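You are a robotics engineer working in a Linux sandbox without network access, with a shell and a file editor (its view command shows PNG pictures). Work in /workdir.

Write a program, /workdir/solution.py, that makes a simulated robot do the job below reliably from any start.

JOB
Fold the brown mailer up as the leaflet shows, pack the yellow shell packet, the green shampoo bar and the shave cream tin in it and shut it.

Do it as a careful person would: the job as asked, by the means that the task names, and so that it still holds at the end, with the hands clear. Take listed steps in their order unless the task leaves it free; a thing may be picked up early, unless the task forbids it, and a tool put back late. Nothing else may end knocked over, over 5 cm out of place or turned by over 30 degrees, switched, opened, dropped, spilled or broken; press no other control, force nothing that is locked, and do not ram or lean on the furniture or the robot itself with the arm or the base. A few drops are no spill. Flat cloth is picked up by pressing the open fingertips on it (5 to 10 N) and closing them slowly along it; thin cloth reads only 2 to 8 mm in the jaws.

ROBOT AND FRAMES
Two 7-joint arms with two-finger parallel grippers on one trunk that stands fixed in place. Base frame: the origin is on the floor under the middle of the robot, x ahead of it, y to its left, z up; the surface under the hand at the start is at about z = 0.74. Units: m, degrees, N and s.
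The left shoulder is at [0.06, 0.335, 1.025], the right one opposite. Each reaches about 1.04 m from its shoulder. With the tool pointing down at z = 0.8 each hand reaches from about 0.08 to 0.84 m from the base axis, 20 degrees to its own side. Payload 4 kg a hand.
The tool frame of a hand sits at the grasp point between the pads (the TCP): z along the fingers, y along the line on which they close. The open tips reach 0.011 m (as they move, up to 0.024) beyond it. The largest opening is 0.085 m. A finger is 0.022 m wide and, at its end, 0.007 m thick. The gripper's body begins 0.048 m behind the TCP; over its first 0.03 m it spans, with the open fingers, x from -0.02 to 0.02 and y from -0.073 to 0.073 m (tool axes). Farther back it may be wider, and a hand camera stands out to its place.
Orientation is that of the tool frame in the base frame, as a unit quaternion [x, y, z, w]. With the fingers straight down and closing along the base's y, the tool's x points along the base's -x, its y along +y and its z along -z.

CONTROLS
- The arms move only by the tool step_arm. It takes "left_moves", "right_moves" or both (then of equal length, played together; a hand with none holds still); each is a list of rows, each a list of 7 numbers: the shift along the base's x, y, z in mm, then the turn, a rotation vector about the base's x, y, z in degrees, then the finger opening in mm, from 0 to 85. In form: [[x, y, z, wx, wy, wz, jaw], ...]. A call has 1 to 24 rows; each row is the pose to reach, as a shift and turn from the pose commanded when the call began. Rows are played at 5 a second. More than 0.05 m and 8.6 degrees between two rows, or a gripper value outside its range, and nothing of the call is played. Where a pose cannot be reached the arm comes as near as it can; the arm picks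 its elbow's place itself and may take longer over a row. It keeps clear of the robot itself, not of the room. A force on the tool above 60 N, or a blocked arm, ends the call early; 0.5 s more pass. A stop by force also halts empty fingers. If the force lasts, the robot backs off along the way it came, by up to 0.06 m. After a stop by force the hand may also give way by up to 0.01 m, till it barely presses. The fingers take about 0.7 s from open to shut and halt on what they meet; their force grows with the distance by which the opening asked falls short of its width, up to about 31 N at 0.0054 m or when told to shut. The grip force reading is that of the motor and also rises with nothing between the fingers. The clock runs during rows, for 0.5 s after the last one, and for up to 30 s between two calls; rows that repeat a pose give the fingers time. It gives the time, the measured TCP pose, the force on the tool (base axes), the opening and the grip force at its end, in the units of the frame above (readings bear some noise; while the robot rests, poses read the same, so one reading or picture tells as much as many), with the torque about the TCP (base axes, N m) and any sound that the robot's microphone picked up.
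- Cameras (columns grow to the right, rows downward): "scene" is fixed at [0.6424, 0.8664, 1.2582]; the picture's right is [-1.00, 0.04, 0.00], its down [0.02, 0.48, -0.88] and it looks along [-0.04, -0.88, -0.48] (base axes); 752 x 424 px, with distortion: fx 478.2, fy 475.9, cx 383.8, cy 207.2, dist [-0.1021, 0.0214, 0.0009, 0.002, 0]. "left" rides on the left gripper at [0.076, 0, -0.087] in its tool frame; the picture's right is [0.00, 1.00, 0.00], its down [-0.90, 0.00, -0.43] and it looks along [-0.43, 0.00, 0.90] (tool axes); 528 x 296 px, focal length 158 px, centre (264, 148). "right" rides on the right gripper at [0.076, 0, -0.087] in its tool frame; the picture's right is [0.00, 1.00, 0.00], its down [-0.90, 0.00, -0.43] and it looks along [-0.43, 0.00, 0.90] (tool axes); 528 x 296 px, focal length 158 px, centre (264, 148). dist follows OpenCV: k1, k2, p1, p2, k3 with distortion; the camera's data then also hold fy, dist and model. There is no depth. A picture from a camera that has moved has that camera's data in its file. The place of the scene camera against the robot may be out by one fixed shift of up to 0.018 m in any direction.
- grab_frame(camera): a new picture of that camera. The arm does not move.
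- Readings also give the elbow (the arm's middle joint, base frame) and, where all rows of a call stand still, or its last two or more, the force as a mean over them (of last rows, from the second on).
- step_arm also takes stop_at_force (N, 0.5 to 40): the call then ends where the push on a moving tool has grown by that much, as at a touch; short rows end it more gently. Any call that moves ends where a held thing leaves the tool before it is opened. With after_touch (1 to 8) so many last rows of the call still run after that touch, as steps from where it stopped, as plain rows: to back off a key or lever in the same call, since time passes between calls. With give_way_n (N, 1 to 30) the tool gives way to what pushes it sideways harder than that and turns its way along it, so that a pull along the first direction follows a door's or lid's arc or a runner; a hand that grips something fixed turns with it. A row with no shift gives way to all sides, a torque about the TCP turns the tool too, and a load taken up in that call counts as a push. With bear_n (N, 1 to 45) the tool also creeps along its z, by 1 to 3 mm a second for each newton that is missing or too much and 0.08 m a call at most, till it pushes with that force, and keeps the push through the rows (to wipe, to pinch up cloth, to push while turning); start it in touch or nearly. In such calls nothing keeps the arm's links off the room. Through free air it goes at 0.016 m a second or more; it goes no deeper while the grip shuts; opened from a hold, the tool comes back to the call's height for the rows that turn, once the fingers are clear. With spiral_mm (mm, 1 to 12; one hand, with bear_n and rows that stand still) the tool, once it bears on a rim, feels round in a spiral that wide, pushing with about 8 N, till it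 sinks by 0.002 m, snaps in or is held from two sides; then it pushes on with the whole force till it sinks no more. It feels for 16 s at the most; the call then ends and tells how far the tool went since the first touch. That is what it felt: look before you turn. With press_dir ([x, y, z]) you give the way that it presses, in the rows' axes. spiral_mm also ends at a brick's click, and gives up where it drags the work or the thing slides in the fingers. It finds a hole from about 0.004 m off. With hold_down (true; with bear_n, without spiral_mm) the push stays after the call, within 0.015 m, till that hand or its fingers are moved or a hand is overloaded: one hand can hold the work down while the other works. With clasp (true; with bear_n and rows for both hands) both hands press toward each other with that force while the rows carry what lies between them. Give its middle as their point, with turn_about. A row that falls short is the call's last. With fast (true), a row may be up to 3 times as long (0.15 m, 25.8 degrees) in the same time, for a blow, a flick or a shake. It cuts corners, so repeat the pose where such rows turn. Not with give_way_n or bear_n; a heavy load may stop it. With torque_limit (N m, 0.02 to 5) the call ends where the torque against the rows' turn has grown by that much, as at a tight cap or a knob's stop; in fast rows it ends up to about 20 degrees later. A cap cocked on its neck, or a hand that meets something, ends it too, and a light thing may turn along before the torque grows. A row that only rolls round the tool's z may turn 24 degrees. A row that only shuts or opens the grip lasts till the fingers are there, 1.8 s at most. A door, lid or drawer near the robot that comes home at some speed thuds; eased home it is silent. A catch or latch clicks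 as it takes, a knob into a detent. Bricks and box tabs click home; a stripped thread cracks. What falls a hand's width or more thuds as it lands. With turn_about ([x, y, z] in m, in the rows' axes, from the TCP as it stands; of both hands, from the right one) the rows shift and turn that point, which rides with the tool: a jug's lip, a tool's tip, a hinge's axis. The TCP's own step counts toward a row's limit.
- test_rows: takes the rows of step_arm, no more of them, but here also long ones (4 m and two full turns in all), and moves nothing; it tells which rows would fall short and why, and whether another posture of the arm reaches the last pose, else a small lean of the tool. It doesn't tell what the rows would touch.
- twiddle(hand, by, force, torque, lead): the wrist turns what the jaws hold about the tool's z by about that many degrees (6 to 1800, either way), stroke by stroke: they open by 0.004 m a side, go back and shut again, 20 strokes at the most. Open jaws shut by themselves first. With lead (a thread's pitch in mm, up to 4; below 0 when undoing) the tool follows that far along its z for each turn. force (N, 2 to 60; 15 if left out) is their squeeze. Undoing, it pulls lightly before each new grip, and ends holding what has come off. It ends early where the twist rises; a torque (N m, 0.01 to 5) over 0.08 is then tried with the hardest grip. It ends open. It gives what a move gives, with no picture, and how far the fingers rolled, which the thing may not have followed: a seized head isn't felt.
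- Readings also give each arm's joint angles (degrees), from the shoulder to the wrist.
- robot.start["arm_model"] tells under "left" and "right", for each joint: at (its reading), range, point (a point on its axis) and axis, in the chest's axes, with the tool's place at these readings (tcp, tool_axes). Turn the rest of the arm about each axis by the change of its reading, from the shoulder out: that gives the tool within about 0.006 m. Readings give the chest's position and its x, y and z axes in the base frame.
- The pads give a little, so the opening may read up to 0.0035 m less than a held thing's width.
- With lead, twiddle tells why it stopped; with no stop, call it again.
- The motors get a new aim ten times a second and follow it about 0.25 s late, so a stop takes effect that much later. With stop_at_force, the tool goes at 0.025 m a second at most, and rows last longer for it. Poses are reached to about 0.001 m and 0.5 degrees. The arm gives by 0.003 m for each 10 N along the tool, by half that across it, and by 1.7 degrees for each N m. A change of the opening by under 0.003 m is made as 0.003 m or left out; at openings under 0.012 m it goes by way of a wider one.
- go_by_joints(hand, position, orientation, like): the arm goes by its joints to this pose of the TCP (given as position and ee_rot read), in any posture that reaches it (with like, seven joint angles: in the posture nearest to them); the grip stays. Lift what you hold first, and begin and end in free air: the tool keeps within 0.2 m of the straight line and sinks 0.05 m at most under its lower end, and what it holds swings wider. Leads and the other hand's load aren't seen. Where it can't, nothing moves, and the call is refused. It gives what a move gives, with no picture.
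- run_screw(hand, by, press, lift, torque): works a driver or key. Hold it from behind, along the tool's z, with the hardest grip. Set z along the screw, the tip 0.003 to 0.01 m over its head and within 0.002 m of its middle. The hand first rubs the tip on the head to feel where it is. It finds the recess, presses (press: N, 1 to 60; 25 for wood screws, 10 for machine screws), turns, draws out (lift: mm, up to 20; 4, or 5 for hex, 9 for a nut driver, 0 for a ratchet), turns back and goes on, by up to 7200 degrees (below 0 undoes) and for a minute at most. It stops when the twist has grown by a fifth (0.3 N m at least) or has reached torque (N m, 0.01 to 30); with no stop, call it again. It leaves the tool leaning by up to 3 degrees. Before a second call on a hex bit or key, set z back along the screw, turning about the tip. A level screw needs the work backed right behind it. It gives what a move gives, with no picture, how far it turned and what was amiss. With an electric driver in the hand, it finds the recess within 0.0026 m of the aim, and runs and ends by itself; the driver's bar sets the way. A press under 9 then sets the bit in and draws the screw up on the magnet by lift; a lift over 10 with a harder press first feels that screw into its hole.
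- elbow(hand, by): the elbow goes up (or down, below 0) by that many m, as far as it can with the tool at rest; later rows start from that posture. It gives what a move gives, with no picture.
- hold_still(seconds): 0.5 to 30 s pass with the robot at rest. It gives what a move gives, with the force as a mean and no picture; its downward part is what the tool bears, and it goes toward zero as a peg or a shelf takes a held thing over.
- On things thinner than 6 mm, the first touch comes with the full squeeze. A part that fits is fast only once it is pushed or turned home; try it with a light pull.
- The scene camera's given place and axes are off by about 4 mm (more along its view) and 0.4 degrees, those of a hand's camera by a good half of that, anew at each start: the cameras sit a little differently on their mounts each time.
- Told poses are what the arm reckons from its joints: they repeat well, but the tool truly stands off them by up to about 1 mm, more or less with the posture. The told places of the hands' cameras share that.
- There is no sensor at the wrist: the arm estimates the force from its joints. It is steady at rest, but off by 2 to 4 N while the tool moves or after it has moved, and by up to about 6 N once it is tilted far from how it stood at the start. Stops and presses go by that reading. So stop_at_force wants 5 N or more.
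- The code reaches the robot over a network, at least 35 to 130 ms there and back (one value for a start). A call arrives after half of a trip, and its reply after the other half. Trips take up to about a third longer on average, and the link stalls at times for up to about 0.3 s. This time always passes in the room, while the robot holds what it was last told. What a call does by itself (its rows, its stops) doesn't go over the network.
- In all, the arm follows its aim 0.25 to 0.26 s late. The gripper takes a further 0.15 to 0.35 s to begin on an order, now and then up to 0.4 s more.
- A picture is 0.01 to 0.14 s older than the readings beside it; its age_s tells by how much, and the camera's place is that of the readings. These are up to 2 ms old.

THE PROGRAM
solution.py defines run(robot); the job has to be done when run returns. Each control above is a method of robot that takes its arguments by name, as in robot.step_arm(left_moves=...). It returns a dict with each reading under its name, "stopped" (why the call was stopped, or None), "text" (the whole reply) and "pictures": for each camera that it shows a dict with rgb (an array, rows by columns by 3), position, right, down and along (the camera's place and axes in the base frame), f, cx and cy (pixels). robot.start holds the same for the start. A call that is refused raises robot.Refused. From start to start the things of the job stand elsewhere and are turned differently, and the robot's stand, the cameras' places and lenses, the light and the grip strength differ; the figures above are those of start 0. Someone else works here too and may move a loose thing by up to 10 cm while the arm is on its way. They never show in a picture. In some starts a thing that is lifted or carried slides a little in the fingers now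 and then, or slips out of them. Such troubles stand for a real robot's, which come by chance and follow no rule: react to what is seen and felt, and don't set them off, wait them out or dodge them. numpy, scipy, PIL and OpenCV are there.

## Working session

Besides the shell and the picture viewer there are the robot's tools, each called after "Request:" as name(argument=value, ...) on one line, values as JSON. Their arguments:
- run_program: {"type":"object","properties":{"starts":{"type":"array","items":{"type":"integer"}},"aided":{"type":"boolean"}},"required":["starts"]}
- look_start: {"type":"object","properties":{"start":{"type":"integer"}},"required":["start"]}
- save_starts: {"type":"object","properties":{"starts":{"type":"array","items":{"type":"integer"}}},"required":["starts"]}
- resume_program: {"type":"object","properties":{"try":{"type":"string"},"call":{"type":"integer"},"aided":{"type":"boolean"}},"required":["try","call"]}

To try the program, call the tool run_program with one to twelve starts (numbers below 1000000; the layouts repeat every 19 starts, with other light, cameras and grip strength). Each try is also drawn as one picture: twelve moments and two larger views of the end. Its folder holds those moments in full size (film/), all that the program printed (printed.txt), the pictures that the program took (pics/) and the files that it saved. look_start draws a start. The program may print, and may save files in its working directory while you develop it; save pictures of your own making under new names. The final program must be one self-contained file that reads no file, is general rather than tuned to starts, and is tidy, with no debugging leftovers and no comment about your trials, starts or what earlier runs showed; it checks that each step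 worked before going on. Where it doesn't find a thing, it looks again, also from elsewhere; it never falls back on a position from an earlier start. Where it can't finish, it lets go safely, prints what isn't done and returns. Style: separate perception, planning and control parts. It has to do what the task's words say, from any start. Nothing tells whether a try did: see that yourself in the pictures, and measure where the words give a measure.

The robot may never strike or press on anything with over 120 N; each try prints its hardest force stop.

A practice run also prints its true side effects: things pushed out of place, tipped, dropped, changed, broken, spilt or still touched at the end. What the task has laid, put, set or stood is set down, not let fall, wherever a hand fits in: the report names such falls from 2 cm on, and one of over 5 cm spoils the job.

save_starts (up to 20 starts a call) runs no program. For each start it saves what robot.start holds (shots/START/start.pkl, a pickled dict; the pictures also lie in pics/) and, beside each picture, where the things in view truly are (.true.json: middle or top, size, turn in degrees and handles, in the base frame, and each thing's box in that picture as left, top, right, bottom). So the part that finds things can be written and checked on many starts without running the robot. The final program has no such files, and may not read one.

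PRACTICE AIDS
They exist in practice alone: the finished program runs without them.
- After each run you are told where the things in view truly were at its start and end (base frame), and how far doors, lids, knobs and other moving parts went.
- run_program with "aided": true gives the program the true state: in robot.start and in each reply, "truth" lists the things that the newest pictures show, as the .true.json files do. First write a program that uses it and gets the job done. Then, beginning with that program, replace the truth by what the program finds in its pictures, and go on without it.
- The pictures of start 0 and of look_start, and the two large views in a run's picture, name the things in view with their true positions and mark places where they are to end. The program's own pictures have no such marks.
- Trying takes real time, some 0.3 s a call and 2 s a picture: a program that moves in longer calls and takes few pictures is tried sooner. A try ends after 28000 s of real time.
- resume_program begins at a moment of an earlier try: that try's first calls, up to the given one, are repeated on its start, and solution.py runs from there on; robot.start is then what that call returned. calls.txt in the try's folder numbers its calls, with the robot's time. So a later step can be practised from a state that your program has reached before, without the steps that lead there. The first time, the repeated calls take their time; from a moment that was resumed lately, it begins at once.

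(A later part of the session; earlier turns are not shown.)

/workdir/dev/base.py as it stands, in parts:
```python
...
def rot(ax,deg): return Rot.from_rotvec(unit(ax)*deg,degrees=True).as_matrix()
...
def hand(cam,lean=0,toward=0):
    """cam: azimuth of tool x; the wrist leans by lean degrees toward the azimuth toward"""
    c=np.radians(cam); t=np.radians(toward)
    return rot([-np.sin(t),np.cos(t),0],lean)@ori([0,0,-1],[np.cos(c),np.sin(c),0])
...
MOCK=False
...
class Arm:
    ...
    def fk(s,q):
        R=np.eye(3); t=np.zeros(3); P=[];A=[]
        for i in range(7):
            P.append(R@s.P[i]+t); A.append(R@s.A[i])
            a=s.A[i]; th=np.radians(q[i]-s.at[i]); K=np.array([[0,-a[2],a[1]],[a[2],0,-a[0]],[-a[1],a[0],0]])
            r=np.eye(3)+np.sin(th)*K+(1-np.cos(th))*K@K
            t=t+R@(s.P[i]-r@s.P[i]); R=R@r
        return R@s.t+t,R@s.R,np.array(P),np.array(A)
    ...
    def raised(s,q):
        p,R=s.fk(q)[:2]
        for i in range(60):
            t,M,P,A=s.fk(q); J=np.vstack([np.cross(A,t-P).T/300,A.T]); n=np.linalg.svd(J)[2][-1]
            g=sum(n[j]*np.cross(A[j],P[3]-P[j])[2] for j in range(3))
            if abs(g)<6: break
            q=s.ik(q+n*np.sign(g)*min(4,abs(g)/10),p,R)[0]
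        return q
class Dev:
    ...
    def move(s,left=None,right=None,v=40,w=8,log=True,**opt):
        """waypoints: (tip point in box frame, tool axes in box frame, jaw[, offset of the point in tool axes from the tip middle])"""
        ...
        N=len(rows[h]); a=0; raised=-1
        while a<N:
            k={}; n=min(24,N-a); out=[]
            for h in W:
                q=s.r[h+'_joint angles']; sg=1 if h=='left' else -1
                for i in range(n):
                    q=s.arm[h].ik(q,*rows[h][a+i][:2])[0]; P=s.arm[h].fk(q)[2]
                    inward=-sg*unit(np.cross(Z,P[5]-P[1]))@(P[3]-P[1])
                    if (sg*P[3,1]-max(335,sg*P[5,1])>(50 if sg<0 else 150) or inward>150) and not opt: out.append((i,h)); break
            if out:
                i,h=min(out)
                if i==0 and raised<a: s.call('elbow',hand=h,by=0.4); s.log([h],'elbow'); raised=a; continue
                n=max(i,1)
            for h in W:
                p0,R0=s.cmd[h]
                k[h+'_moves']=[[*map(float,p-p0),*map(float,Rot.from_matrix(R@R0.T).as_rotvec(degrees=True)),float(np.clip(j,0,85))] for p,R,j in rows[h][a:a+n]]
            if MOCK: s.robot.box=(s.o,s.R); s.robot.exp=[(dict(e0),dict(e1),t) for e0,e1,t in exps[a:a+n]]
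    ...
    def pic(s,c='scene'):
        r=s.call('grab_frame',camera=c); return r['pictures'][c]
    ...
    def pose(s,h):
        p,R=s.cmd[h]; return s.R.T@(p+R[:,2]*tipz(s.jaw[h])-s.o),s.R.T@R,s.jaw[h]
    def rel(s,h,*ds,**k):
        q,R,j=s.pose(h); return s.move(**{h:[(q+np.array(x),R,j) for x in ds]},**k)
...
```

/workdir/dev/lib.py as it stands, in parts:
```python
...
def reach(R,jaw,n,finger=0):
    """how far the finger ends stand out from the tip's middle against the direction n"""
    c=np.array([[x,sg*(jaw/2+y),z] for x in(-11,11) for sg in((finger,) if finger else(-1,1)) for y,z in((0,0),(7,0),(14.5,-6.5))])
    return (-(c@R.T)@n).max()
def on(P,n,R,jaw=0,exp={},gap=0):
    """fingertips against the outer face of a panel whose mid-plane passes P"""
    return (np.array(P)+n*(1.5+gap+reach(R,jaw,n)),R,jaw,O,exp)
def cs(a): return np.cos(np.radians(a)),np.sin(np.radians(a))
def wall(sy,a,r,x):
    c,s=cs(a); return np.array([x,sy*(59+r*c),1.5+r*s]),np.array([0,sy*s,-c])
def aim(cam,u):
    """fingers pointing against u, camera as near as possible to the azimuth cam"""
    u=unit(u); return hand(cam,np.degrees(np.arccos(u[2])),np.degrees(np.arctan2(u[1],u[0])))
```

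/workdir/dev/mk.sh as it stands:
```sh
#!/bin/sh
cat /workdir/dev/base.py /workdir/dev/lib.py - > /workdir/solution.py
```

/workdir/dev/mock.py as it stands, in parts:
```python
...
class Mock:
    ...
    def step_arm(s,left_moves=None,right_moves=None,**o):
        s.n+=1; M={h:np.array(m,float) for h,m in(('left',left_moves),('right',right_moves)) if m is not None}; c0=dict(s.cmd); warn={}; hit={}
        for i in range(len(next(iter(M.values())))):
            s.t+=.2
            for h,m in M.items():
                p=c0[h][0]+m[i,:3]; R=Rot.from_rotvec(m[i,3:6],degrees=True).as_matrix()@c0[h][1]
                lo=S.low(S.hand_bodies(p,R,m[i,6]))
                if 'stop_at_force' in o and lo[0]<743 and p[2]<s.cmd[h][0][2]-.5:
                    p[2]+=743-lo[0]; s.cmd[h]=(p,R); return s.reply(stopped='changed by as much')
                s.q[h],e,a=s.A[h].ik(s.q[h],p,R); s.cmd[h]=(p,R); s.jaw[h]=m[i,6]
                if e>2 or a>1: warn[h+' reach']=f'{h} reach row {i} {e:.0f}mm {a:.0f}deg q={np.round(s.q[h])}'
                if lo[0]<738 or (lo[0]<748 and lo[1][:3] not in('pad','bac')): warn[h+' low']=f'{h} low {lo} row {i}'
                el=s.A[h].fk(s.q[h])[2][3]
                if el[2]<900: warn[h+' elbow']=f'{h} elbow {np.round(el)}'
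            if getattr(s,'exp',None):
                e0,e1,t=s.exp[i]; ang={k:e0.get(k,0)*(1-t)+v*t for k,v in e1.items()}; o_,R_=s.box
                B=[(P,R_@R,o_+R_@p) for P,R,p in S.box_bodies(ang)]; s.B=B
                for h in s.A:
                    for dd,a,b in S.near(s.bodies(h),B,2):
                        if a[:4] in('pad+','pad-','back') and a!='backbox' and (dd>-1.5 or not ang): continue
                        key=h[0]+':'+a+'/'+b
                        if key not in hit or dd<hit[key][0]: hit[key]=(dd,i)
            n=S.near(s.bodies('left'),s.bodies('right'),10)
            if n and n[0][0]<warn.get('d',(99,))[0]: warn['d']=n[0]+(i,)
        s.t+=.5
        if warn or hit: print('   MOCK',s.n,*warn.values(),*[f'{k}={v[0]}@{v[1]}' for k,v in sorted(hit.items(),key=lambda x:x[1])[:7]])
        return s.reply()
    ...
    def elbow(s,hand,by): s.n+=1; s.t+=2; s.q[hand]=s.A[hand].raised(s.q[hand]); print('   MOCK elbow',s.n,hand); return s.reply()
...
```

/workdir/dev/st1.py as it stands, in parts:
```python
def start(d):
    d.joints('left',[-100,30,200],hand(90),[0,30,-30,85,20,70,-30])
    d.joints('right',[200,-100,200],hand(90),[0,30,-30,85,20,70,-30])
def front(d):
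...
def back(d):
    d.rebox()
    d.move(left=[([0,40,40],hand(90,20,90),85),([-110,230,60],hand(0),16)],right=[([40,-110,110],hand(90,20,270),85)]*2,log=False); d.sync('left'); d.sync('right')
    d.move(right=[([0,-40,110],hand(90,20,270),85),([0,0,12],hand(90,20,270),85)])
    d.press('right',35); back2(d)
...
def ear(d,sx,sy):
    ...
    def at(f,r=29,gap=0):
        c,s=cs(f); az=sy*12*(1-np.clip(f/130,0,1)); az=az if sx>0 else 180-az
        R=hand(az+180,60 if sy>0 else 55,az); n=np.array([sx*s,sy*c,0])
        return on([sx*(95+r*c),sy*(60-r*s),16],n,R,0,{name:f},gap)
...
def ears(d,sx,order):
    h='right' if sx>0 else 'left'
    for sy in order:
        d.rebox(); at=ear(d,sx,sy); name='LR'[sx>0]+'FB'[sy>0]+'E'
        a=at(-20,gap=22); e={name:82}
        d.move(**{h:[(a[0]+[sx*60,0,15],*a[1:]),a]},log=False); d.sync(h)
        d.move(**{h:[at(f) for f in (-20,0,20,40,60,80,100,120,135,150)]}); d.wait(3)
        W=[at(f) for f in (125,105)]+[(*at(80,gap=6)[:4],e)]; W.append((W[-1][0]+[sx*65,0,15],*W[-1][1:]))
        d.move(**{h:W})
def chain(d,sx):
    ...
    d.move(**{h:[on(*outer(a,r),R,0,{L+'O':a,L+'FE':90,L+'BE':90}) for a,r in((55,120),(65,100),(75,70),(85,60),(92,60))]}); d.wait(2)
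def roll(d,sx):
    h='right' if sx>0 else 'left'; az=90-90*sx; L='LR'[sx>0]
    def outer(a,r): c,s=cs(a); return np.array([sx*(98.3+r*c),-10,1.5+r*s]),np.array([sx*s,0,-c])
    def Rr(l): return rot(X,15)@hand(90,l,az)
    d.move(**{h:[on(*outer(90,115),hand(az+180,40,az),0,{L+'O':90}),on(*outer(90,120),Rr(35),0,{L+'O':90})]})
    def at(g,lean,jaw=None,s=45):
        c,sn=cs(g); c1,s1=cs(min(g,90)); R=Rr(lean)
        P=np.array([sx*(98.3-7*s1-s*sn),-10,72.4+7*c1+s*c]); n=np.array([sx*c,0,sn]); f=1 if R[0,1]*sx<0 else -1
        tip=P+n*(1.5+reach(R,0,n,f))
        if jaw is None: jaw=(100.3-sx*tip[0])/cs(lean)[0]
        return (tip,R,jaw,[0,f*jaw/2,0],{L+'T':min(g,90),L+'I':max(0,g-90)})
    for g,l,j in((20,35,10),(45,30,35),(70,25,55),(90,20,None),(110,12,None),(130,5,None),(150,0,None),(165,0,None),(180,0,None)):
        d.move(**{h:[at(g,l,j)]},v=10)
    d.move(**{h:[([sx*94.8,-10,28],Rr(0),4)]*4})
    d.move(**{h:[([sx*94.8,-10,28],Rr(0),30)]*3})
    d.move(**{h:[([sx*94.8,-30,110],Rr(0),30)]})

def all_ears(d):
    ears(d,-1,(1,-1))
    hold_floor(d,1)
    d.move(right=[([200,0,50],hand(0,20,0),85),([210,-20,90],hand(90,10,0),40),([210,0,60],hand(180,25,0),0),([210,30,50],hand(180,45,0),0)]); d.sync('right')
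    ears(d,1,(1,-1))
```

View /workdir/runs/028_start12/film.png

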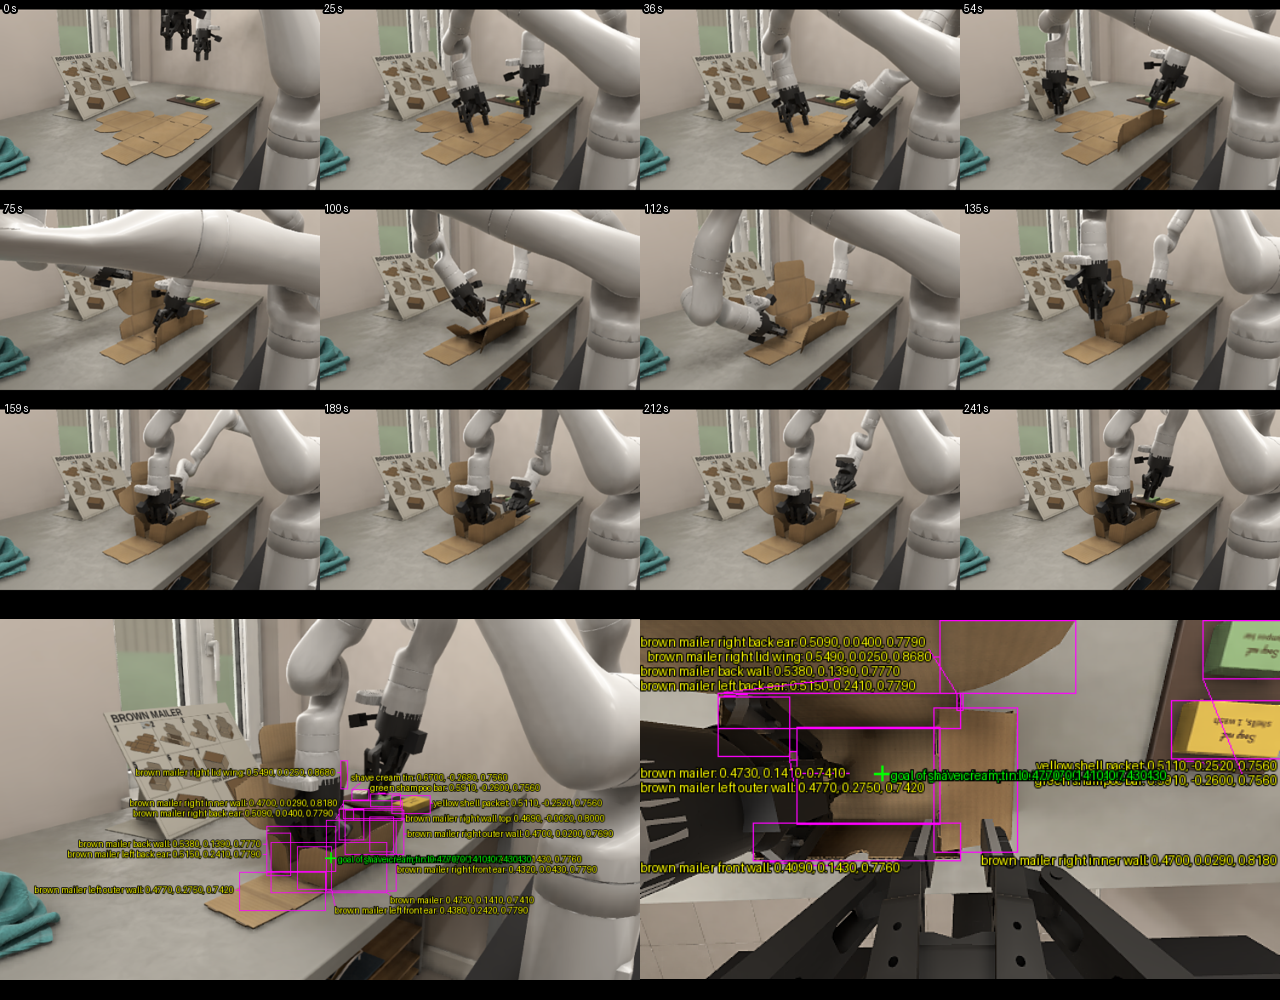

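```bash
cd /workdir
sed -n 110,116p runs/028_start12/calls.txt; cat > /tmp/run.txt <<'EOF'
def run(robot):
    d=Dev(robot); Dev.Q=False; d.jaw['right']=4
    for i in range(5):
        r=d.rel('right',[0,0,-3],[0,0,-3]); print(r['right_finger_force'])
    d.pic('scene')
    q,R,j=d.pose('right')
    d.move(right=[(q+[0,0,6],R,30)]*3)
    d.move(right=[(q+[0,-20,100],R,30)])
EOF
cat dev/st1.py /tmp/run.txt | dev/mk.sh
```

```text
110 233.5 s step_arm
111 234.3 s step_arm
112 235.0 s step_arm
113 236.3 s step_arm
114 238.2 s step_arm
115 240.0 s step_arm
116 241.1 s step_arm
```

Request:
resume_program(try="028_start12", call=114, aided=true)

```text
start 12: the program ran to its end; ended at 245 s after 8 calls; force stops 0; side effects: kit box is still touched; picture: runs/029_start12/film.png
truly, at the start (base frame, m): brown mailer middle [0.478, 0.144, 0.741], turned -90.0 degrees; yellow shell packet middle [0.511, -0.252, 0.756], turned 84.0 degrees; brown mailer inside top [0.482, 0.144, 0.743], turned -90.0 degrees; green shampoo bar middle [0.591, -0.26, 0.756], turned 84.0 degrees; shave cream tin middle [0.67, -0.268, 0.756], turned 84.0 degrees; brown goods board middle [0.591, -0.26, 0.744], turned 84.0 degrees; brown mailer front wall middle [0.384, 0.145, 0.741], turned to 0.0 degrees (shut 90.0, open 0.0); brown mailer right front ear middle [0.384, 0.024, 0.741], turned to -0.0 degrees (shut 90.0, open 0.0); brown mailer right outer wall middle [0.477, 0.01, 0.741], turned to -0.0 degrees (shut 90.0, open 0.0); brown mailer back wall middle [0.573, 0.144, 0.741], turned to -0.0 degrees (shut 90.0, open 0.0); brown mailer right inner wall middle [0.477, -0.067, 0.741], turned to 0.0 degrees (shut 90.0, open 0.0); brown mailer left front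 ear middle [0.386, 0.266, 0.741], turned to -0.0 degrees (shut 90.0, open 0.0); brown mailer left outer wall middle [0.479, 0.278, 0.741], turned to -0.0 degrees (shut 90.0, open 0.0); brown mailer right wall top middle [0.477, -0.028, 0.741], turned to 0.0 degrees (shut 90.0, open 0.0); brown mailer right back ear middle [0.571, 0.023, 0.741], turned to 0.0 degrees (shut 90.0, open 0.0); brown mailer left back ear middle [0.572, 0.265, 0.741], turned to 0.0 degrees (shut 90.0, open 0.0)
truly, at the end (base frame, m): brown mailer middle [0.473, 0.141, 0.741], turned -92.0 degrees; yellow shell packet middle [0.511, -0.252, 0.756], turned 84.0 degrees; brown mailer inside top [0.477, 0.141, 0.743], turned -92.0 degrees; green shampoo bar middle [0.591, -0.26, 0.756], turned 84.0 degrees; shave cream tin middle [0.67, -0.268, 0.756], turned 84.0 degrees; brown mailer left front ear middle [0.438, 0.242, 0.779], turned to 80.0 degrees (shut 90.0, open 0.0); brown mailer left back ear middle [0.515, 0.241, 0.779], turned to 77.6 degrees (shut 90.0, open 0.0); brown mailer right inner wall middle [0.47, 0.03, 0.817], turned to 70.9 degrees (shut 90.0, open 0.0); brown mailer front wall middle [0.409, 0.143, 0.776], turned to 81.5 degrees (shut 90.0, open 0.0); brown mailer back wall middle [0.538, 0.139, 0.777], turned to 81.5 degrees (shut 90.0, open 0.0); brown mailer left outer wall middle [0.477, 0.275, 0.742], turned to 0.0 degrees (shut 90.0, open 0.0); brown mailer right front ear middle [0.432, 0.043, 0.779], turned to 80.0 degrees (shut 90.0, open 0.0); brown mailer right wall top middle [0.469, -0.002, 0.8], turned to 34.8 degrees (shut 90.0, open 0.0); brown mailer right lid wing middle [0.548, 0.025, 0.869], turned to 0.0 degrees (shut 90.0, open 0.0); brown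 mailer right outer wall middle [0.47, 0.02, 0.769], turned to 50.8 degrees (shut 90.0, open 0.0); brown mailer right back ear middle [0.509, 0.041, 0.779], turned to 80.0 degrees (shut 90.0, open 0.0)
truly, parts that move: brown mailer front wall turns from 90 (shut) to 0 (open) degrees: 0 at the start, 0 to 87.7 on the way, 81.5 at the end; brown mailer right front ear turns from 90 (shut) to 0 (open) degrees: -0 at the start, -25.6 to 138.6 on the way, 80 at the end; brown mailer right outer wall turns from 90 (shut) to 0 (open) degrees: -0 at the start, -0 to 91.4 on the way, 50.8 at the end; brown mailer back wall turns from 90 (shut) to 0 (open) degrees: -0 at the start, -0 to 154.6 on the way, 81.5 at the end; brown mailer right inner wall turns from 90 (shut) to 0 (open) degrees: 0 at the start, 0 to 122.5 on the way, 70.9 at the end; brown mailer left front ear turns from 90 (shut) to 0 (open) degrees: -0 at the start, -24.5 to 140.5 on the way, 80 at the end; brown mailer left outer wall turns from 90 (shut) to 0 (open) degrees: -0 at the start, -1.1 to -0 on the way, 0 at the end; brown mailer right wall top turns from 90 (shut) to 0 (open) degrees: 0 at the start, -0.4 to 68.2 on the way, 34.8 at the end
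#1 239s r: tip[94.8 -9.4 27.8] F[0. -3.5 5.5] w9 box[0. 0.] -92.0/0 RI122 RO90 RFE90 RT58 RBE90 LFE80 LBE78 F81 B81
22.5
#2 240s r: tip[94.8 -9.4 27.7] F[1.7 -4.8 10.9] w9 box[0. 0.] -92.0/0 RI121 RO90 RFE90 RT58 RBE90 LFE80 LBE78 F81 B81
22.7
#3 241s r: tip[94.7 -9.4 27.7] F[3.2 -6.2 16.1] w9 box[0. 0.] -92.0/0 RI121 RO90 RFE90 RT59 RBE90 LFE80 LBE78 F81 B81
22.3
#4 242s r: tip[94.7 -9.4 27.6] F[4.7 -7.6 21.5] w9 box[0. 0.] -92.0/0 RI120 RO90 RFE90 RT59 RBE90 LFE80 LBE78 F81 B81
22.1
#5 243s r: tip[94.8 -9.3 27.5] F[6.3 -9.4 26.9] w9 box[0. 0.] -92.0/0 RI120 RO90 RFE90 RT60 RBE90 LFE80 LBE78 F81 B81
22.9
#7 244s r: tip[95. -8.7 19.] F[-0.8 -1. -0.3] w30 box[-0.2 0.] -91.7/0 RO90 RI115 RFE90 RT54 RBE90 LFE80 LBE78 F82 B82
#8 245s r: tip[95. -29.1 113.1] F[0.1 -1.4 -2.5] w30 box[0. 0.] -92.0/0 LFE80 LBE78 RI71 F82 B82 RFE80 RT35 RO51 RBE80
```

```bash
cd /workdir; python3 - <<'EOF'
s=open('dev/st1.py').read()
a=s.index('def roll'); b=s.index('def all_ears')
s=s[:a]+'''def roll(d,sx,step=True):
    h='right' if sx>0 else 'left'; az=90-90*sx; L='LR'[sx>0]; y=-8
    def outer(a,r): c,s=cs(a); return np.array([sx*(98.3+r*c),y,1.5+r*s]),np.array([sx*s,0,-c])
    def Rr(l): return rot(X,15)@hand(90,l,az)
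    d.move(**{h:[on(*outer(90,90),hand(az+180,40,az),0,{L+'O':90}),on(*outer(90,95),Rr(35),0,{L+'O':90})]})
    def at(g,s,lean,jaw=None):
        c,sn=cs(g); c1,s1=cs(min(g,90)); R=Rr(lean)
        P=np.array([sx*(98.3-7*s1-s*sn),y,72.4+7*c1+s*c]); n=np.array([sx*c,0,sn]); f=1 if R[0,1]*sx<0 else -1
        tip=P+n*(1.5+reach(R,0,n,f))
        if jaw is None: jaw=(100.8-sx*tip[0])/cs(lean)[0]
        return (tip,R,jaw,[0,f*jaw/2,0],{L+'T':min(g,90),L+'I':max(0,g-90)})
    for a in((0,16,35,15),(25,16,35,22),(50,15,30,29),(75,15,25,31),(95,15,20),(110,16,15),(125,21,10),(140,28,5),(155,36,0),(168,44,0),(180,52,0)):
        d.move(**{h:[at(*a)]},v=10)
    d.move(**{h:[([sx*94.8,y,16],Rr(0),4)]*4})
    d.move(**{h:[([sx*94.8,y,16],Rr(0),24)]*3})
    d.move(**{h:[([sx*94.8,-30,110],Rr(0),24)]})
'''+s[b:]
open('dev/st1.py','w').write(s)
EOF
cat > /tmp/run.txt <<'EOF'
def run(robot):
    d=Dev(robot); Dev.Q=False; d.jaw['left']=14
    roll(d,1)
EOF
cat dev/st1.py /tmp/run.txt | dev/mk.sh; sed -n 98,100p runs/028_start12/calls.txt
```

```text
98 213.4 s step_arm
99 215.9 s hold_still
100 217.0 s step_arm
```

Request:
resume_program(try="028_start12", call=99, aided=true)

```text
start 12: the program ran to its end; ended at 241 s after 17 calls; force stops 0; side effects: kit box is still touched; picture: runs/030_start12/film.png
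truly, at the start (base frame, m): brown mailer middle [0.478, 0.144, 0.741], turned -90.0 degrees; yellow shell packet middle [0.511, -0.252, 0.756], turned 84.0 degrees; brown mailer inside top [0.482, 0.144, 0.743], turned -90.0 degrees; green shampoo bar middle [0.591, -0.26, 0.756], turned 84.0 degrees; shave cream tin middle [0.67, -0.268, 0.756], turned 84.0 degrees; brown goods board middle [0.591, -0.26, 0.744], turned 84.0 degrees; brown mailer front wall middle [0.384, 0.145, 0.741], turned to 0.0 degrees (shut 90.0, open 0.0); brown mailer right front ear middle [0.384, 0.024, 0.741], turned to -0.0 degrees (shut 90.0, open 0.0); brown mailer right outer wall middle [0.477, 0.01, 0.741], turned to -0.0 degrees (shut 90.0, open 0.0); brown mailer back wall middle [0.573, 0.144, 0.741], turned to -0.0 degrees (shut 90.0, open 0.0); brown mailer right inner wall middle [0.477, -0.067, 0.741], turned to 0.0 degrees (shut 90.0, open 0.0); brown mailer left front ear middle [0.386, 0.266, 0.741], turned to -0.0 degrees (shut 90.0, open 0.0); brown mailer left outer wall middle [0.479, 0.278, 0.741], turned to -0.0 degrees (shut 90.0, open 0.0); brown mailer right wall top middle [0.477, -0.028, 0.741], turned to 0.0 degrees (shut 90.0, open 0.0); brown mailer right back ear middle [0.571, 0.023, 0.741], turned to 0.0 degrees (shut 90.0, open 0.0); brown mailer left back ear middle [0.572, 0.265, 0.741], turned to 0.0 degrees (shut 90.0, open 0.0)
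truly, at the end (base frame, m): brown mailer middle [0.473, 0.141, 0.741], turned -92.0 degrees; yellow shell packet middle [0.511, -0.252, 0.756], turned 84.0 degrees; brown mailer inside top [0.477, 0.141, 0.743], turned -92.0 degrees; green shampoo bar middle [0.591, -0.26, 0.756], turned 84.0 degrees; shave cream tin middle [0.67, -0.268, 0.756], turned 84.0 degrees; brown mailer left front ear middle [0.438, 0.242, 0.779], turned to 80.0 degrees (shut 90.0, open 0.0); brown mailer right inner wall middle [0.47, 0.031, 0.819], turned to 69.3 degrees (shut 90.0, open 0.0); brown mailer left back ear middle [0.515, 0.24, 0.779], turned to 77.6 degrees (shut 90.0, open 0.0); brown mailer front wall middle [0.409, 0.143, 0.776], turned to 80.9 degrees (shut 90.0, open 0.0); brown mailer back wall middle [0.538, 0.139, 0.777], turned to 80.8 degrees (shut 90.0, open 0.0); brown mailer left outer wall middle [0.477, 0.275, 0.742], turned to 0.0 degrees (shut 90.0, open 0.0); brown mailer right wall top middle [0.469, -0.001, 0.801], turned to 34.4 degrees (shut 90.0, open 0.0); brown mailer right front ear middle [0.432, 0.043, 0.779], turned to 80.0 degrees (shut 90.0, open 0.0); brown mailer right outer wall middle [0.47, 0.021, 0.77], turned to 52.4 degrees (shut 90.0, open 0.0); brown mailer right lid wing middle [0.549, 0.025, 0.868], turned to 0.0 degrees (shut 90.0, open 0.0); brown mailer right back ear middle [0.509, 0.04, 0.779], turned to 80.0 degrees (shut 90.0, open 0.0)
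truly, parts that move: brown mailer front wall turns from 90 (shut) to 0 (open) degrees: 0 at the start, 0 to 87.7 on the way, 80.9 at the end; brown mailer right front ear turns from 90 (shut) to 0 (open) degrees: -0 at the start, -25.6 to 138.6 on the way, 80 at the end; brown mailer right outer wall turns from 90 (shut) to 0 (open) degrees: -0 at the start, -0 to 93.4 on the way, 52.4 at the end; brown mailer back wall turns from 90 (shut) to 0 (open) degrees: -0 at the start, -0 to 154.6 on the way, 80.8 at the end; brown mailer right inner wall turns from 90 (shut) to 0 (open) degrees: 0 at the start, 0 to 122.4 on the way, 69.3 at the end; brown mailer left front ear turns from 90 (shut) to 0 (open) degrees: -0 at the start, -24.5 to 140.5 on the way, 80 at the end; brown mailer left outer wall turns from 90 (shut) to 0 (open) degrees: -0 at the start, -1.1 to -0 on the way, 0 at the end; brown mailer right wall top turns from 90 (shut) to 0 (open) degrees: 0 at the start, -0.4 to 69 on the way, 34.4 at the end
   lost 1
#2 220s r: tip[108.6 -8.4 96.5] F[1.1 -2.3 -2.1] w0 box[0. 0.] -92.0/0 RI2 RT3 LFE80 LBE78 F80 B78 RO86 RFE89 RBE89
#3 221s r: tip[114.5 -7. 91.4] F[0.2 -2.3 -2.7] w15 box[0. 0.] -92.0/0 RI2 RT3 LFE80 LBE78 RO87 F80 RFE89 B78 RBE89
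#4 222s r: tip[103.6 -6.3 89.9] F[3.2 -2.4 -1.5] w22 box[0. 0.] -92.0/0 RI6 RT9 LFE80 LBE78 RO91 RFE96 F80 B78 RBE95
#5 224s r: tip[97.8 -6. 85.3] F[4.2 -2.2 1.2] w29 box[0. 0.] -92.0/0 RT21 RI11 LFE80 LBE78 RO93 RFE109 F80 B78 RBE106
#6 225s r: tip[92.5 -6.1 78.5] F[3.3 -2.9 2.] w32 box[0. 0.] -92.0/0 RT50 RI11 RO93 LFE80 RFE109 LBE78 F80 RBE106 B78
#7 226s r: tip[88.4 -6.7 74.9] F[1.8 -2.4 2.5] w27 box[0. 0.] -92.0/0 RT66 RI13 RO93 RFE107 LFE80 LBE78 RBE104 F80 B78
#8 227s r: tip[86.1 -7. 72.7] F[0.9 -2. 5.3] w28 box[0. 0.] -92.0/0 RT69 RI23 RO93 RFE107 LFE80 LBE78 RBE105 F80 B78
#9 228s r: tip[83. -6.9 70.8] F[-0.2 -3.3 13.] w29 box[0. 0.] -92.0/0 RT66 RI37 RO93 RFE107 LFE80 LBE78 RBE104 F80 B78
#10 230s elbow r: tip[83.1 -6.6 69.9] F[0.9 -3.1 10.7] w30 box[0. 0.] -92.0/0 RT64 RI43 RO93 RFE106 LFE80 LBE78 RBE103 F80 B78
#11 232s r: tip[85.5 -8.1 53.8] F[1.9 -2.7 2.6] w32 box[0. 0.] -92.0/0 RT59 RI84 RO89 RFE89 RBE90 LFE80 LBE78 F80 B78
#12 233s r: tip[86.6 -7.2 45.7] F[1.7 -1. 6.2] w26 box[0. 0.] -92.0/0 RT56 RI94 RO90 RFE91 RBE91 LFE80 LBE78 F80 B78
#13 235s r: tip[88.5 -7.3 35.] F[-0.6 -0.8 5.] w23 box[0. 0.] -92.0/0 RI109 RT52 RO89 RFE89 RBE90 LFE80 LBE78 F80 B79
#14 236s r: tip[91.7 -7.2 32.5] F[-0.4 -3.6 17.7] w16 box[0. 0.] -92.0/0 RI115 RT54 RO90 RFE90 RBE90 LFE80 LBE78 F80 B80
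#15 237s r: tip[94.6 -7.3 31.5] F[6.2 -4.4 26.7] w10 box[0. 0.] -92.0/0 RI122 RO90 RT57 RFE90 RBE90 LFE80 LBE78 F80 B80
#16 239s r: tip[94.1 -8.9 16.8] F[-2.8 -2.5 0.4] w24 box[-0.2 0.] -91.7/0 RO90 RI121 RFE90 RT50 RBE90 LFE80 LBE78 F81 B81
#17 241s r: tip[95.1 -30. 110.7] F[0.1 -0.5 -1.5] w24 box[0. 0.] -92.0/0 LFE80 RI69 LBE78 F81 B81 RT34 RFE80 RO52 RBE80
```

```bash
cd /workdir
cat >> dev/st1.py <<'EOF'
def crease(d,h,sy,x,R,N=28):
    name='FB'[sy>0]
    d.move(**{h:[on(*wall(sy,a,60,x),R,0,{name:a}) for a in (120,128,135,140,146)]})
    for i in range(3): d.rel(h,*[[0,0,0]]*18,bear_n=N,press_dir=[0,-.36*sy,-.93])
    d.exp[name]=160
    d.move(**{h:[on(*wall(sy,a,60,x),R,0,{name:max(a,95)}) for a in (150,135,120,100,80)]})
EOF
cat > /tmp/run.txt <<'EOF'
def run(robot):
    d=Dev(robot); Dev.Q=False
    R=aim(0,(-.35,.42,.84))
    if MOCK:
        start(d); front(d); back(d); print('====='); d.move(left=[on(*wall(1,120,60,0),R,0,{'B':120})])
    d.jaw['right']=85
    crease(d,'left',1,0,R)
    R2=aim(0,(-.6,.45,.66)); R3=aim(0,(-.5,-.2,.84))
    d.move(left=[on(*wall(1,60,60,-30),R,0,{'B':95}),([-190,110,60],R2,0),([-190,0,90],aim(0,(-.6,0,.8)),0),([-60,-95,95],R3,0),on(*wall(-1,66,62,-20),R3,0)])
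    d.move(left=[on(*wall(-1,a,62,-20),R3,0,{'F':a}) for a in (85,100,112)])
    crease(d,'left',-1,-20,R3)
    d.move(left=[([-30,-85,100],R3,0),([-190,-60,100],R3,0),([-200,40,60],R2,0)])
    print('ears'); all_ears(d); print('chain'); chain(d,1); roll(d,1)
EOF
sed -i 's/a=at(-20,gap=22)/a=at(-35,gap=22)/; s/for f in (-20,0,20/for f in (-35,-15,0,20/' dev/st1.py
sed -i 's/or inward>150)/or (inward>170 and abs(P[3,1])<200))/' dev/base.py
cat dev/st1.py /tmp/run.txt | dev/mk.sh; python3 dev/mock.py 12 1 | sed -n '/=====/,$p' | cut -c1-200
```

```text
=====
   MOCK elbow 45 left
   MOCK elbow 47 left
   MOCK elbow 49 left
   MOCK elbow 51 left
   MOCK elbow 53 left
   MOCK elbow 55 left
   MOCK elbow 61 left
   MOCK elbow 63 left
ears
   MOCK 66 l:coup+/LBE=-1.0@5 l:foll+/LBE=-0.4@5
   MOCK 67 l:back+/LBE=-3.2@0 l:camera/LW=-2.8@10 l:spring+/LBE=-2.1@0 l:foll+/LBE=-1.3@0
   MOCK 69 l:camera/LW=-0.6@1
   MOCK 70 l:coup-/LFE=-2.1@5 l:foll-/LFE=-0.2@5
   MOCK 71 l:foll-/LFE=-3.5@0 l:back-/LFE=-3.4@0 l:spring-/LFE=-2.5@0
   MOCK 75 l:coup+/T=-6.2@2 l:coup+/LID=-4.8@2 l:drv+/T=-1.5@2 l:drv+/LID=-1.3@2 l:coup+/LW=-0.8@2 l:vision/LID=-0.7@7 l:vision/LW=-0.1@7
   MOCK 77 l:coup-/F=-3.3@0 l:drv+/LID=-1.5@0 l:coup+/LID=-1.3@0 l:vision/LID=-0.7@0 l:vision/LW=-0.1@0 l:vision/T=-0.0@0 l:wrist/T=0.7@0
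   MOCK 78 l:coup-/F=-3.3@0 l:drv+/LID=-1.5@0 l:coup+/LID=-1.3@0 l:vision/LID=-0.7@0 l:vision/LW=-0.1@0 l:vision/T=-0.0@0 l:wrist/T=0.7@0
   MOCK 79 l:coup-/F=-3.3@0 l:drv+/LID=-1.5@0 l:coup+/LID=-1.3@0 l:vision/LID=-0.7@0 l:vision/LW=-0.1@0 l:vision/T=-0.0@0 l:wrist/T=0.7@0
   MOCK elbow 80 right
   MOCK 81 l:coup-/F=-3.3@0 l:drv+/LID=-1.5@0 l:coup+/LID=-1.3@0 l:vision/LID=-0.7@0 l:vision/LW=-0.1@0 l:vision/T=-0.0@0 l:wrist/T=0.7@0
   MOCK elbow 82 right
   MOCK 83 l:coup-/F=-3.3@0 l:drv+/LID=-1.5@0 l:coup+/LID=-1.3@0 l:vision/LID=-0.7@0 l:vision/LW=-0.1@0 l:vision/T=-0.0@0 l:wrist/T=0.7@0
   MOCK 84 l:coup-/F=-3.3@0 l:drv+/LID=-1.5@0 l:coup+/LID=-1.3@0 r:coup-/RBE=-1.0@4 l:vision/LID=-0.7@0 r:foll-/RBE=-0.4@4 l:vision/LW=-0.1@0
   MOCK 85 l:coup-/F=-3.3@0 r:back-/RBE=-3.2@0 r:camera/RW=-2.8@10 r:spring-/RBE=-2.1@0 l:drv+/LID=-1.5@0 l:coup+/LID=-1.3@0 r:foll-/RBE=-1.3@0
   MOCK 87 l:coup-/F=-3.3@0 l:drv+/LID=-1.5@0 l:coup+/LID=-1.3@0 l:vision/LID=-0.7@0 r:camera/RW=-0.6@1 l:vision/LW=-0.1@0 l:vision/T=-0.0@0
   MOCK elbow 88 right
   MOCK 89 l:coup-/F=-3.3@0 l:drv+/LID=-1.5@0 l:coup+/LID=-1.3@0 l:vision/LID=-0.7@0 l:vision/LW=-0.1@0 l:vision/T=-0.0@0 l:wrist/T=0.7@0
   MOCK 90 l:coup-/F=-3.3@0 l:drv+/LID=-1.5@0 l:coup+/LID=-1.3@0 l:vision/LID=-0.7@0 l:vision/LW=-0.1@0 l:vision/T=-0.0@0 l:wrist/T=0.7@0
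   MOCK elbow 91 right
   MOCK 92 l:coup-/F=-3.3@0 l:drv+/LID=-1.5@0 l:coup+/LID=-1.3@0 l:vision/LID=-0.7@0 l:vision/LW=-0.1@0 l:vision/T=-0.0@0 l:wrist/T=0.7@0
   MOCK elbow 93 right
   MOCK 94 l:coup-/F=-3.3@0 l:drv+/LID=-1.5@0 l:coup+/LID=-1.3@0 l:vision/LID=-0.7@0 l:vision/LW=-0.1@0 l:vision/T=-0.0@0 l:wrist/T=0.7@0
   MOCK elbow 95 right
   MOCK 96 l:coup-/F=-3.3@0 l:drv+/LID=-1.5@0 l:coup+/LID=-1.3@0 l:vision/LID=-0.7@0 l:vision/LW=-0.1@0 l:vision/T=-0.0@0 l:wrist/T=0.7@0
   MOCK elbow 97 right
   MOCK 98 l:coup-/F=-3.3@0 r:coup+/RFE=-2.1@0 l:drv+/LID=-1.5@0 l:coup+/LID=-1.3@0 l:vision/LID=-0.7@0 r:foll+/RFE=-0.2@0 l:vision/LW=-0.1@0
   MOCK elbow 99 right
   MOCK 100 r:foll+/RFE=-3.5@0 r:back+/RFE=-3.4@0 l:coup-/F=-3.3@0 r:spring+/RFE=-2.5@0 l:drv+/LID=-1.5@0 l:coup+/LID=-1.3@0 l:vision/LID=-0.7@0
   MOCK elbow 101 right
   MOCK 102 l:coup-/F=-3.3@0 l:drv+/LID=-1.5@0 l:coup+/LID=-1.3@0 l:vision/LID=-0.7@0 l:vision/LW=-0.1@0 l:vision/T=-0.0@0 l:wrist/T=0.7@0
   MOCK 103 l:coup-/F=-3.3@0 l:drv+/LID=-1.5@0 l:coup+/LID=-1.3@0 l:vision/LID=-0.7@0 l:vision/LW=-0.1@0 l:vision/T=-0.0@0 l:wrist/T=0.7@0
   MOCK elbow 104 right
   MOCK 105 l:coup-/F=-3.3@0 l:drv+/LID=-1.5@0 l:coup+/LID=-1.3@0 l:vision/LID=-0.7@0 l:vision/LW=-0.1@0 l:vision/T=-0.0@0 l:wrist/T=0.7@0
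   MOCK elbow 107 right
   MOCK 108 l:coup-/F=-3.3@0 l:drv+/LID=-1.5@0 l:coup+/LID=-1.3@0 l:vision/LID=-0.7@0 l:vision/LW=-0.1@0 l:vision/T=-0.0@0 l:wrist/T=0.7@0
chain
   MOCK 109 l:coup-/F=-3.3@0 l:drv+/LID=-1.5@0 l:coup+/LID=-1.3@0 l:vision/LID=-0.7@0 l:vision/LW=-0.1@0 l:vision/T=-0.0@0 l:wrist/T=0.7@0
   MOCK 110 l:coup-/F=-3.3@0 r:pad-/RI=-3.0@4 r:pad+/RI=-2.2@4 l:drv+/LID=-1.5@0 l:coup+/LID=-1.3@0 l:vision/LID=-0.7@0 l:vision/LW=-0.1@0
   MOCK 111 l:coup-/F=-3.3@0 r:pad-/RI=-3.0@0 r:pad+/RI=-2.2@0 l:drv+/LID=-1.5@0 l:coup+/LID=-1.3@0 l:vision/LID=-0.7@0 l:vision/LW=-0.1@0
   MOCK 112 l:coup-/F=-3.3@0 r:pad+/RI=-2.2@7 l:drv+/LID=-1.5@0 l:coup+/LID=-1.3@0 l:vision/LID=-0.7@0 l:vision/LW=-0.1@0 l:vision/T=-0.0@0
   MOCK 113 l:coup-/F=-3.3@0 l:drv+/LID=-1.5@0 l:coup+/LID=-1.3@0 l:vision/LID=-0.7@0 l:vision/LW=-0.1@0 l:vision/T=-0.0@0 l:wrist/T=0.7@0
   MOCK 114 r:pad-/RI=-3.4@1 l:coup-/F=-3.3@0 r:pad+/RI=-3.1@1 r:back+/RI=-2.6@1 r:back-/RI=-2.5@1 l:drv+/LID=-1.5@0 l:coup+/LID=-1.3@0
   MOCK 115 l:coup-/F=-3.3@0 l:drv+/LID=-1.5@0 l:coup+/LID=-1.3@0 l:vision/LID=-0.7@0 r:coup+/RW=-0.7@4 l:vision/LW=-0.1@0 l:vision/T=-0.0@0
   MOCK 117 l:coup-/F=-3.3@0 l:drv+/LID=-1.5@0 l:coup+/LID=-1.3@0 r:coup+/RW=-1.3@0 l:vision/LID=-0.7@0 l:vision/LW=-0.1@0 l:vision/T=-0.0@0
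   MOCK 118 l:coup-/F=-3.3@0 l:drv+/LID=-1.5@0 l:coup+/LID=-1.3@0 l:vision/LID=-0.7@0 l:vision/LW=-0.1@0 l:vision/T=-0.0@0 l:wrist/T=0.7@0
   MOCK 119 l:coup-/F=-3.3@0 l:drv+/LID=-1.5@0 l:coup+/LID=-1.3@0 l:vision/LID=-0.7@0 l:vision/LW=-0.1@0 l:vision/T=-0.0@0 l:wrist/T=0.7@0
   MOCK 120 l:coup-/F=-3.3@0 l:drv+/LID=-1.5@0 l:coup+/LID=-1.3@0 l:vision/LID=-0.7@0 l:vision/LW=-0.1@0 l:vision/T=-0.0@0 l:wrist/T=0.7@0
   MOCK 121 l:coup-/F=-3.3@0 l:drv+/LID=-1.5@0 l:coup+/LID=-1.3@0 l:vision/LID=-0.7@0 l:vision/LW=-0.1@0 l:vision/T=-0.0@0 l:wrist/T=0.7@0
   MOCK 122 l:coup-/F=-3.3@0 l:drv+/LID=-1.5@0 l:coup+/LID=-1.3@0 l:vision/LID=-0.7@0 l:vision/LW=-0.1@0 l:vision/T=-0.0@0 l:wrist/T=0.7@0
   MOCK 123 l:coup-/F=-3.3@0 l:drv+/LID=-1.5@0 l:coup+/LID=-1.3@0 l:vision/LID=-0.7@0 l:vision/LW=-0.1@0 l:vision/T=-0.0@0 l:wrist/T=0.7@0
   MOCK 124 l:coup-/F=-3.3@0 l:drv+/LID=-1.5@0 l:coup+/LID=-1.3@0 l:vision/LID=-0.7@0 l:vision/LW=-0.1@0 l:vision/T=-0.0@0 l:wrist/T=0.7@0
   MOCK 125 l:coup-/F=-3.3@0 r:camera/LID=-3.3@0 l:drv+/LID=-1.5@0 l:coup+/LID=-1.3@0 l:vision/LID=-0.7@0 l:vision/LW=-0.1@0 r:camera/T=-0.1@0
   MOCK 126 r:camera/LID=-10.8@1 r:camera/T=-8.8@1 r:camera/RW=-7.5@1 l:coup-/F=-3.3@0 l:drv+/LID=-1.5@0 l:coup+/LID=-1.3@0 l:vision/LID=-0.7@0
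   MOCK 127 r:camera/LID=-10.5@0 r:camera/RW=-10.3@1 r:camera/T=-7.2@0 l:coup-/F=-3.3@0 l:drv+/LID=-1.5@0 l:coup+/LID=-1.3@0 l:vision/LID=-0.7@0
   MOCK 128 r:camera/RW=-7.8@0 r:camera/LID=-7.1@0 l:coup-/F=-3.3@0 l:drv+/LID=-1.5@0 l:coup+/LID=-1.3@0 l:vision/LID=-0.7@0 l:vision/LW=-0.1@0
   MOCK 129 r:camera/LID=-5.2@0 r:camera/RW=-5.2@0 l:coup-/F=-3.3@0 l:drv+/LID=-1.5@0 r:spring+/RO=-1.4@0 r:spring-/RI=-1.4@0 l:coup+/LID=-1.3@0
   MOCK 130 r:camera/LID=-5.2@0 r:camera/RW=-5.2@0 l:coup-/F=-3.3@0 l:drv+/LID=-1.5@0 l:coup+/LID=-1.3@0 l:vision/LID=-0.7@0 l:vision/LW=-0.1@0
   MOCK 131 l:coup-/F=-3.3@0 r:camera/LID=-2.6@0 l:drv+/LID=-1.5@0 l:coup+/LID=-1.3@0 r:camera/T=-1.2@0 r:camera/RW=-1.1@0 l:vision/LID=-0.7@0
time 252.19999999999754 {'left': array([ 42.,  44.,  35., 109., -40.,  39., -72.]), 'right': array([ 84.,  44.,  54.,  96., -34.,  48., -21.])}
```

```bash
cd /workdir; python3 - <<'EOF'
s=open('dev/base.py').read()
s=s.replace("and not opt: out.append((i,h)); break","and not opt and np.linalg.norm(s.arm[h].fk(s.arm[h].raised(q))[2][3]-P[3])>60: out.append((i,h)); break")
open('dev/base.py','w').write(s)
s=open('dev/mock.py').read()
s=s.replace("        if warn or hit: print(","        old=getattr(s,'old',{}); s.old=dict(hit); hit={k:v for k,v in hit.items() if k not in old or v[0]<old[k][0]-1}\n        if warn or hit: print(")
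open('dev/mock.py','w').write(s)
s=open('dev/st1.py').read()
s=s.replace("R=hand(az+180,60 if sy>0 else 55,az); n=","R=hand(az+180-(25*sx if sy<0 else 0),60 if sy>0 else 55,az); n=")
s=s.replace("def Rr(l): return rot(X,15)","def Rr(l): return rot(X,18)")
open('dev/st1.py','w').write(s)
EOF
sed -i 's/{name:max(a,95)}/{name:max(a,90)}/' dev/st1.py; sed -i "s/{'B':95}/{'B':90}/" /tmp/run.txt
cat dev/st1.py /tmp/run.txt | dev/mk.sh; python3 dev/mock.py 12 1 | sed -n '/=====/,$p' | cut -c1-170
```

```text
=====
   MOCK elbow 45 left
ears
   MOCK 54 l:foll+/LBE=-4.0@5 l:coup+/LBE=-3.3@5
   MOCK 55 l:spring+/LBE=-4.3@0 l:back+/LBE=-2.9@0
   MOCK 58 l:foll-/LFE=-2.5@6 l:coup-/LFE=-1.0@6
   MOCK 59 l:spring-/LFE=-4.2@0 l:foll-/LFE=-3.8@0 l:back-/LFE=-3.6@0 l:spring+/LFE=1.4@0
   MOCK 63 l:coup+/LID=-1.2@2 l:drv+/LID=-1.2@2
   MOCK 65 l:coup-/F=1.7@0
   MOCK elbow 68 right
   MOCK elbow 70 right
   MOCK 72 r:foll-/RBE=-4.0@4 r:coup-/RBE=-3.3@4
   MOCK 73 r:spring-/RBE=-4.3@0 r:back-/RBE=-2.9@0
   MOCK elbow 76 right
   MOCK 78 r:foll+/RFE=-2.5@6 r:coup+/RFE=-1.0@6
   MOCK 79 r:spring+/RFE=-4.2@0 r:foll+/RFE=-3.8@0 r:back+/RFE=-3.6@0 r:spring-/RFE=1.4@0
chain
   MOCK 83 r:pad-/RI=-3.0@4 r:pad+/RI=-2.2@4
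   MOCK 87 r:pad-/RI=-3.4@1 r:pad+/RI=-3.1@1 r:back+/RI=-2.6@1 r:back-/RI=-2.5@1
   MOCK 90 r:pad-/RI=-1.5@4
   MOCK 100 r:spring+/RO=1.5@1 r:foll+/RO=2.0@0
   MOCK 101 r:foll-/RI=1.0@1 r:spring-/RI=1.0@1
   MOCK 102 r:spring+/RO=-1.4@0 r:spring-/RI=-1.4@0 r:foll+/RO=-1.0@0 r:foll-/RI=-1.0@0 r:spring+/RT=-0.0@0 r:spring-/RT=-0.0@0 r:foll+/RFE=1.3@0
time 216.19999999999823 {'left': array([ 43.,  45.,  37., 109., -42.,  40., -70.]), 'right': array([ 87.,  44.,  56.,  98., -34.,  44., -22.])}
```

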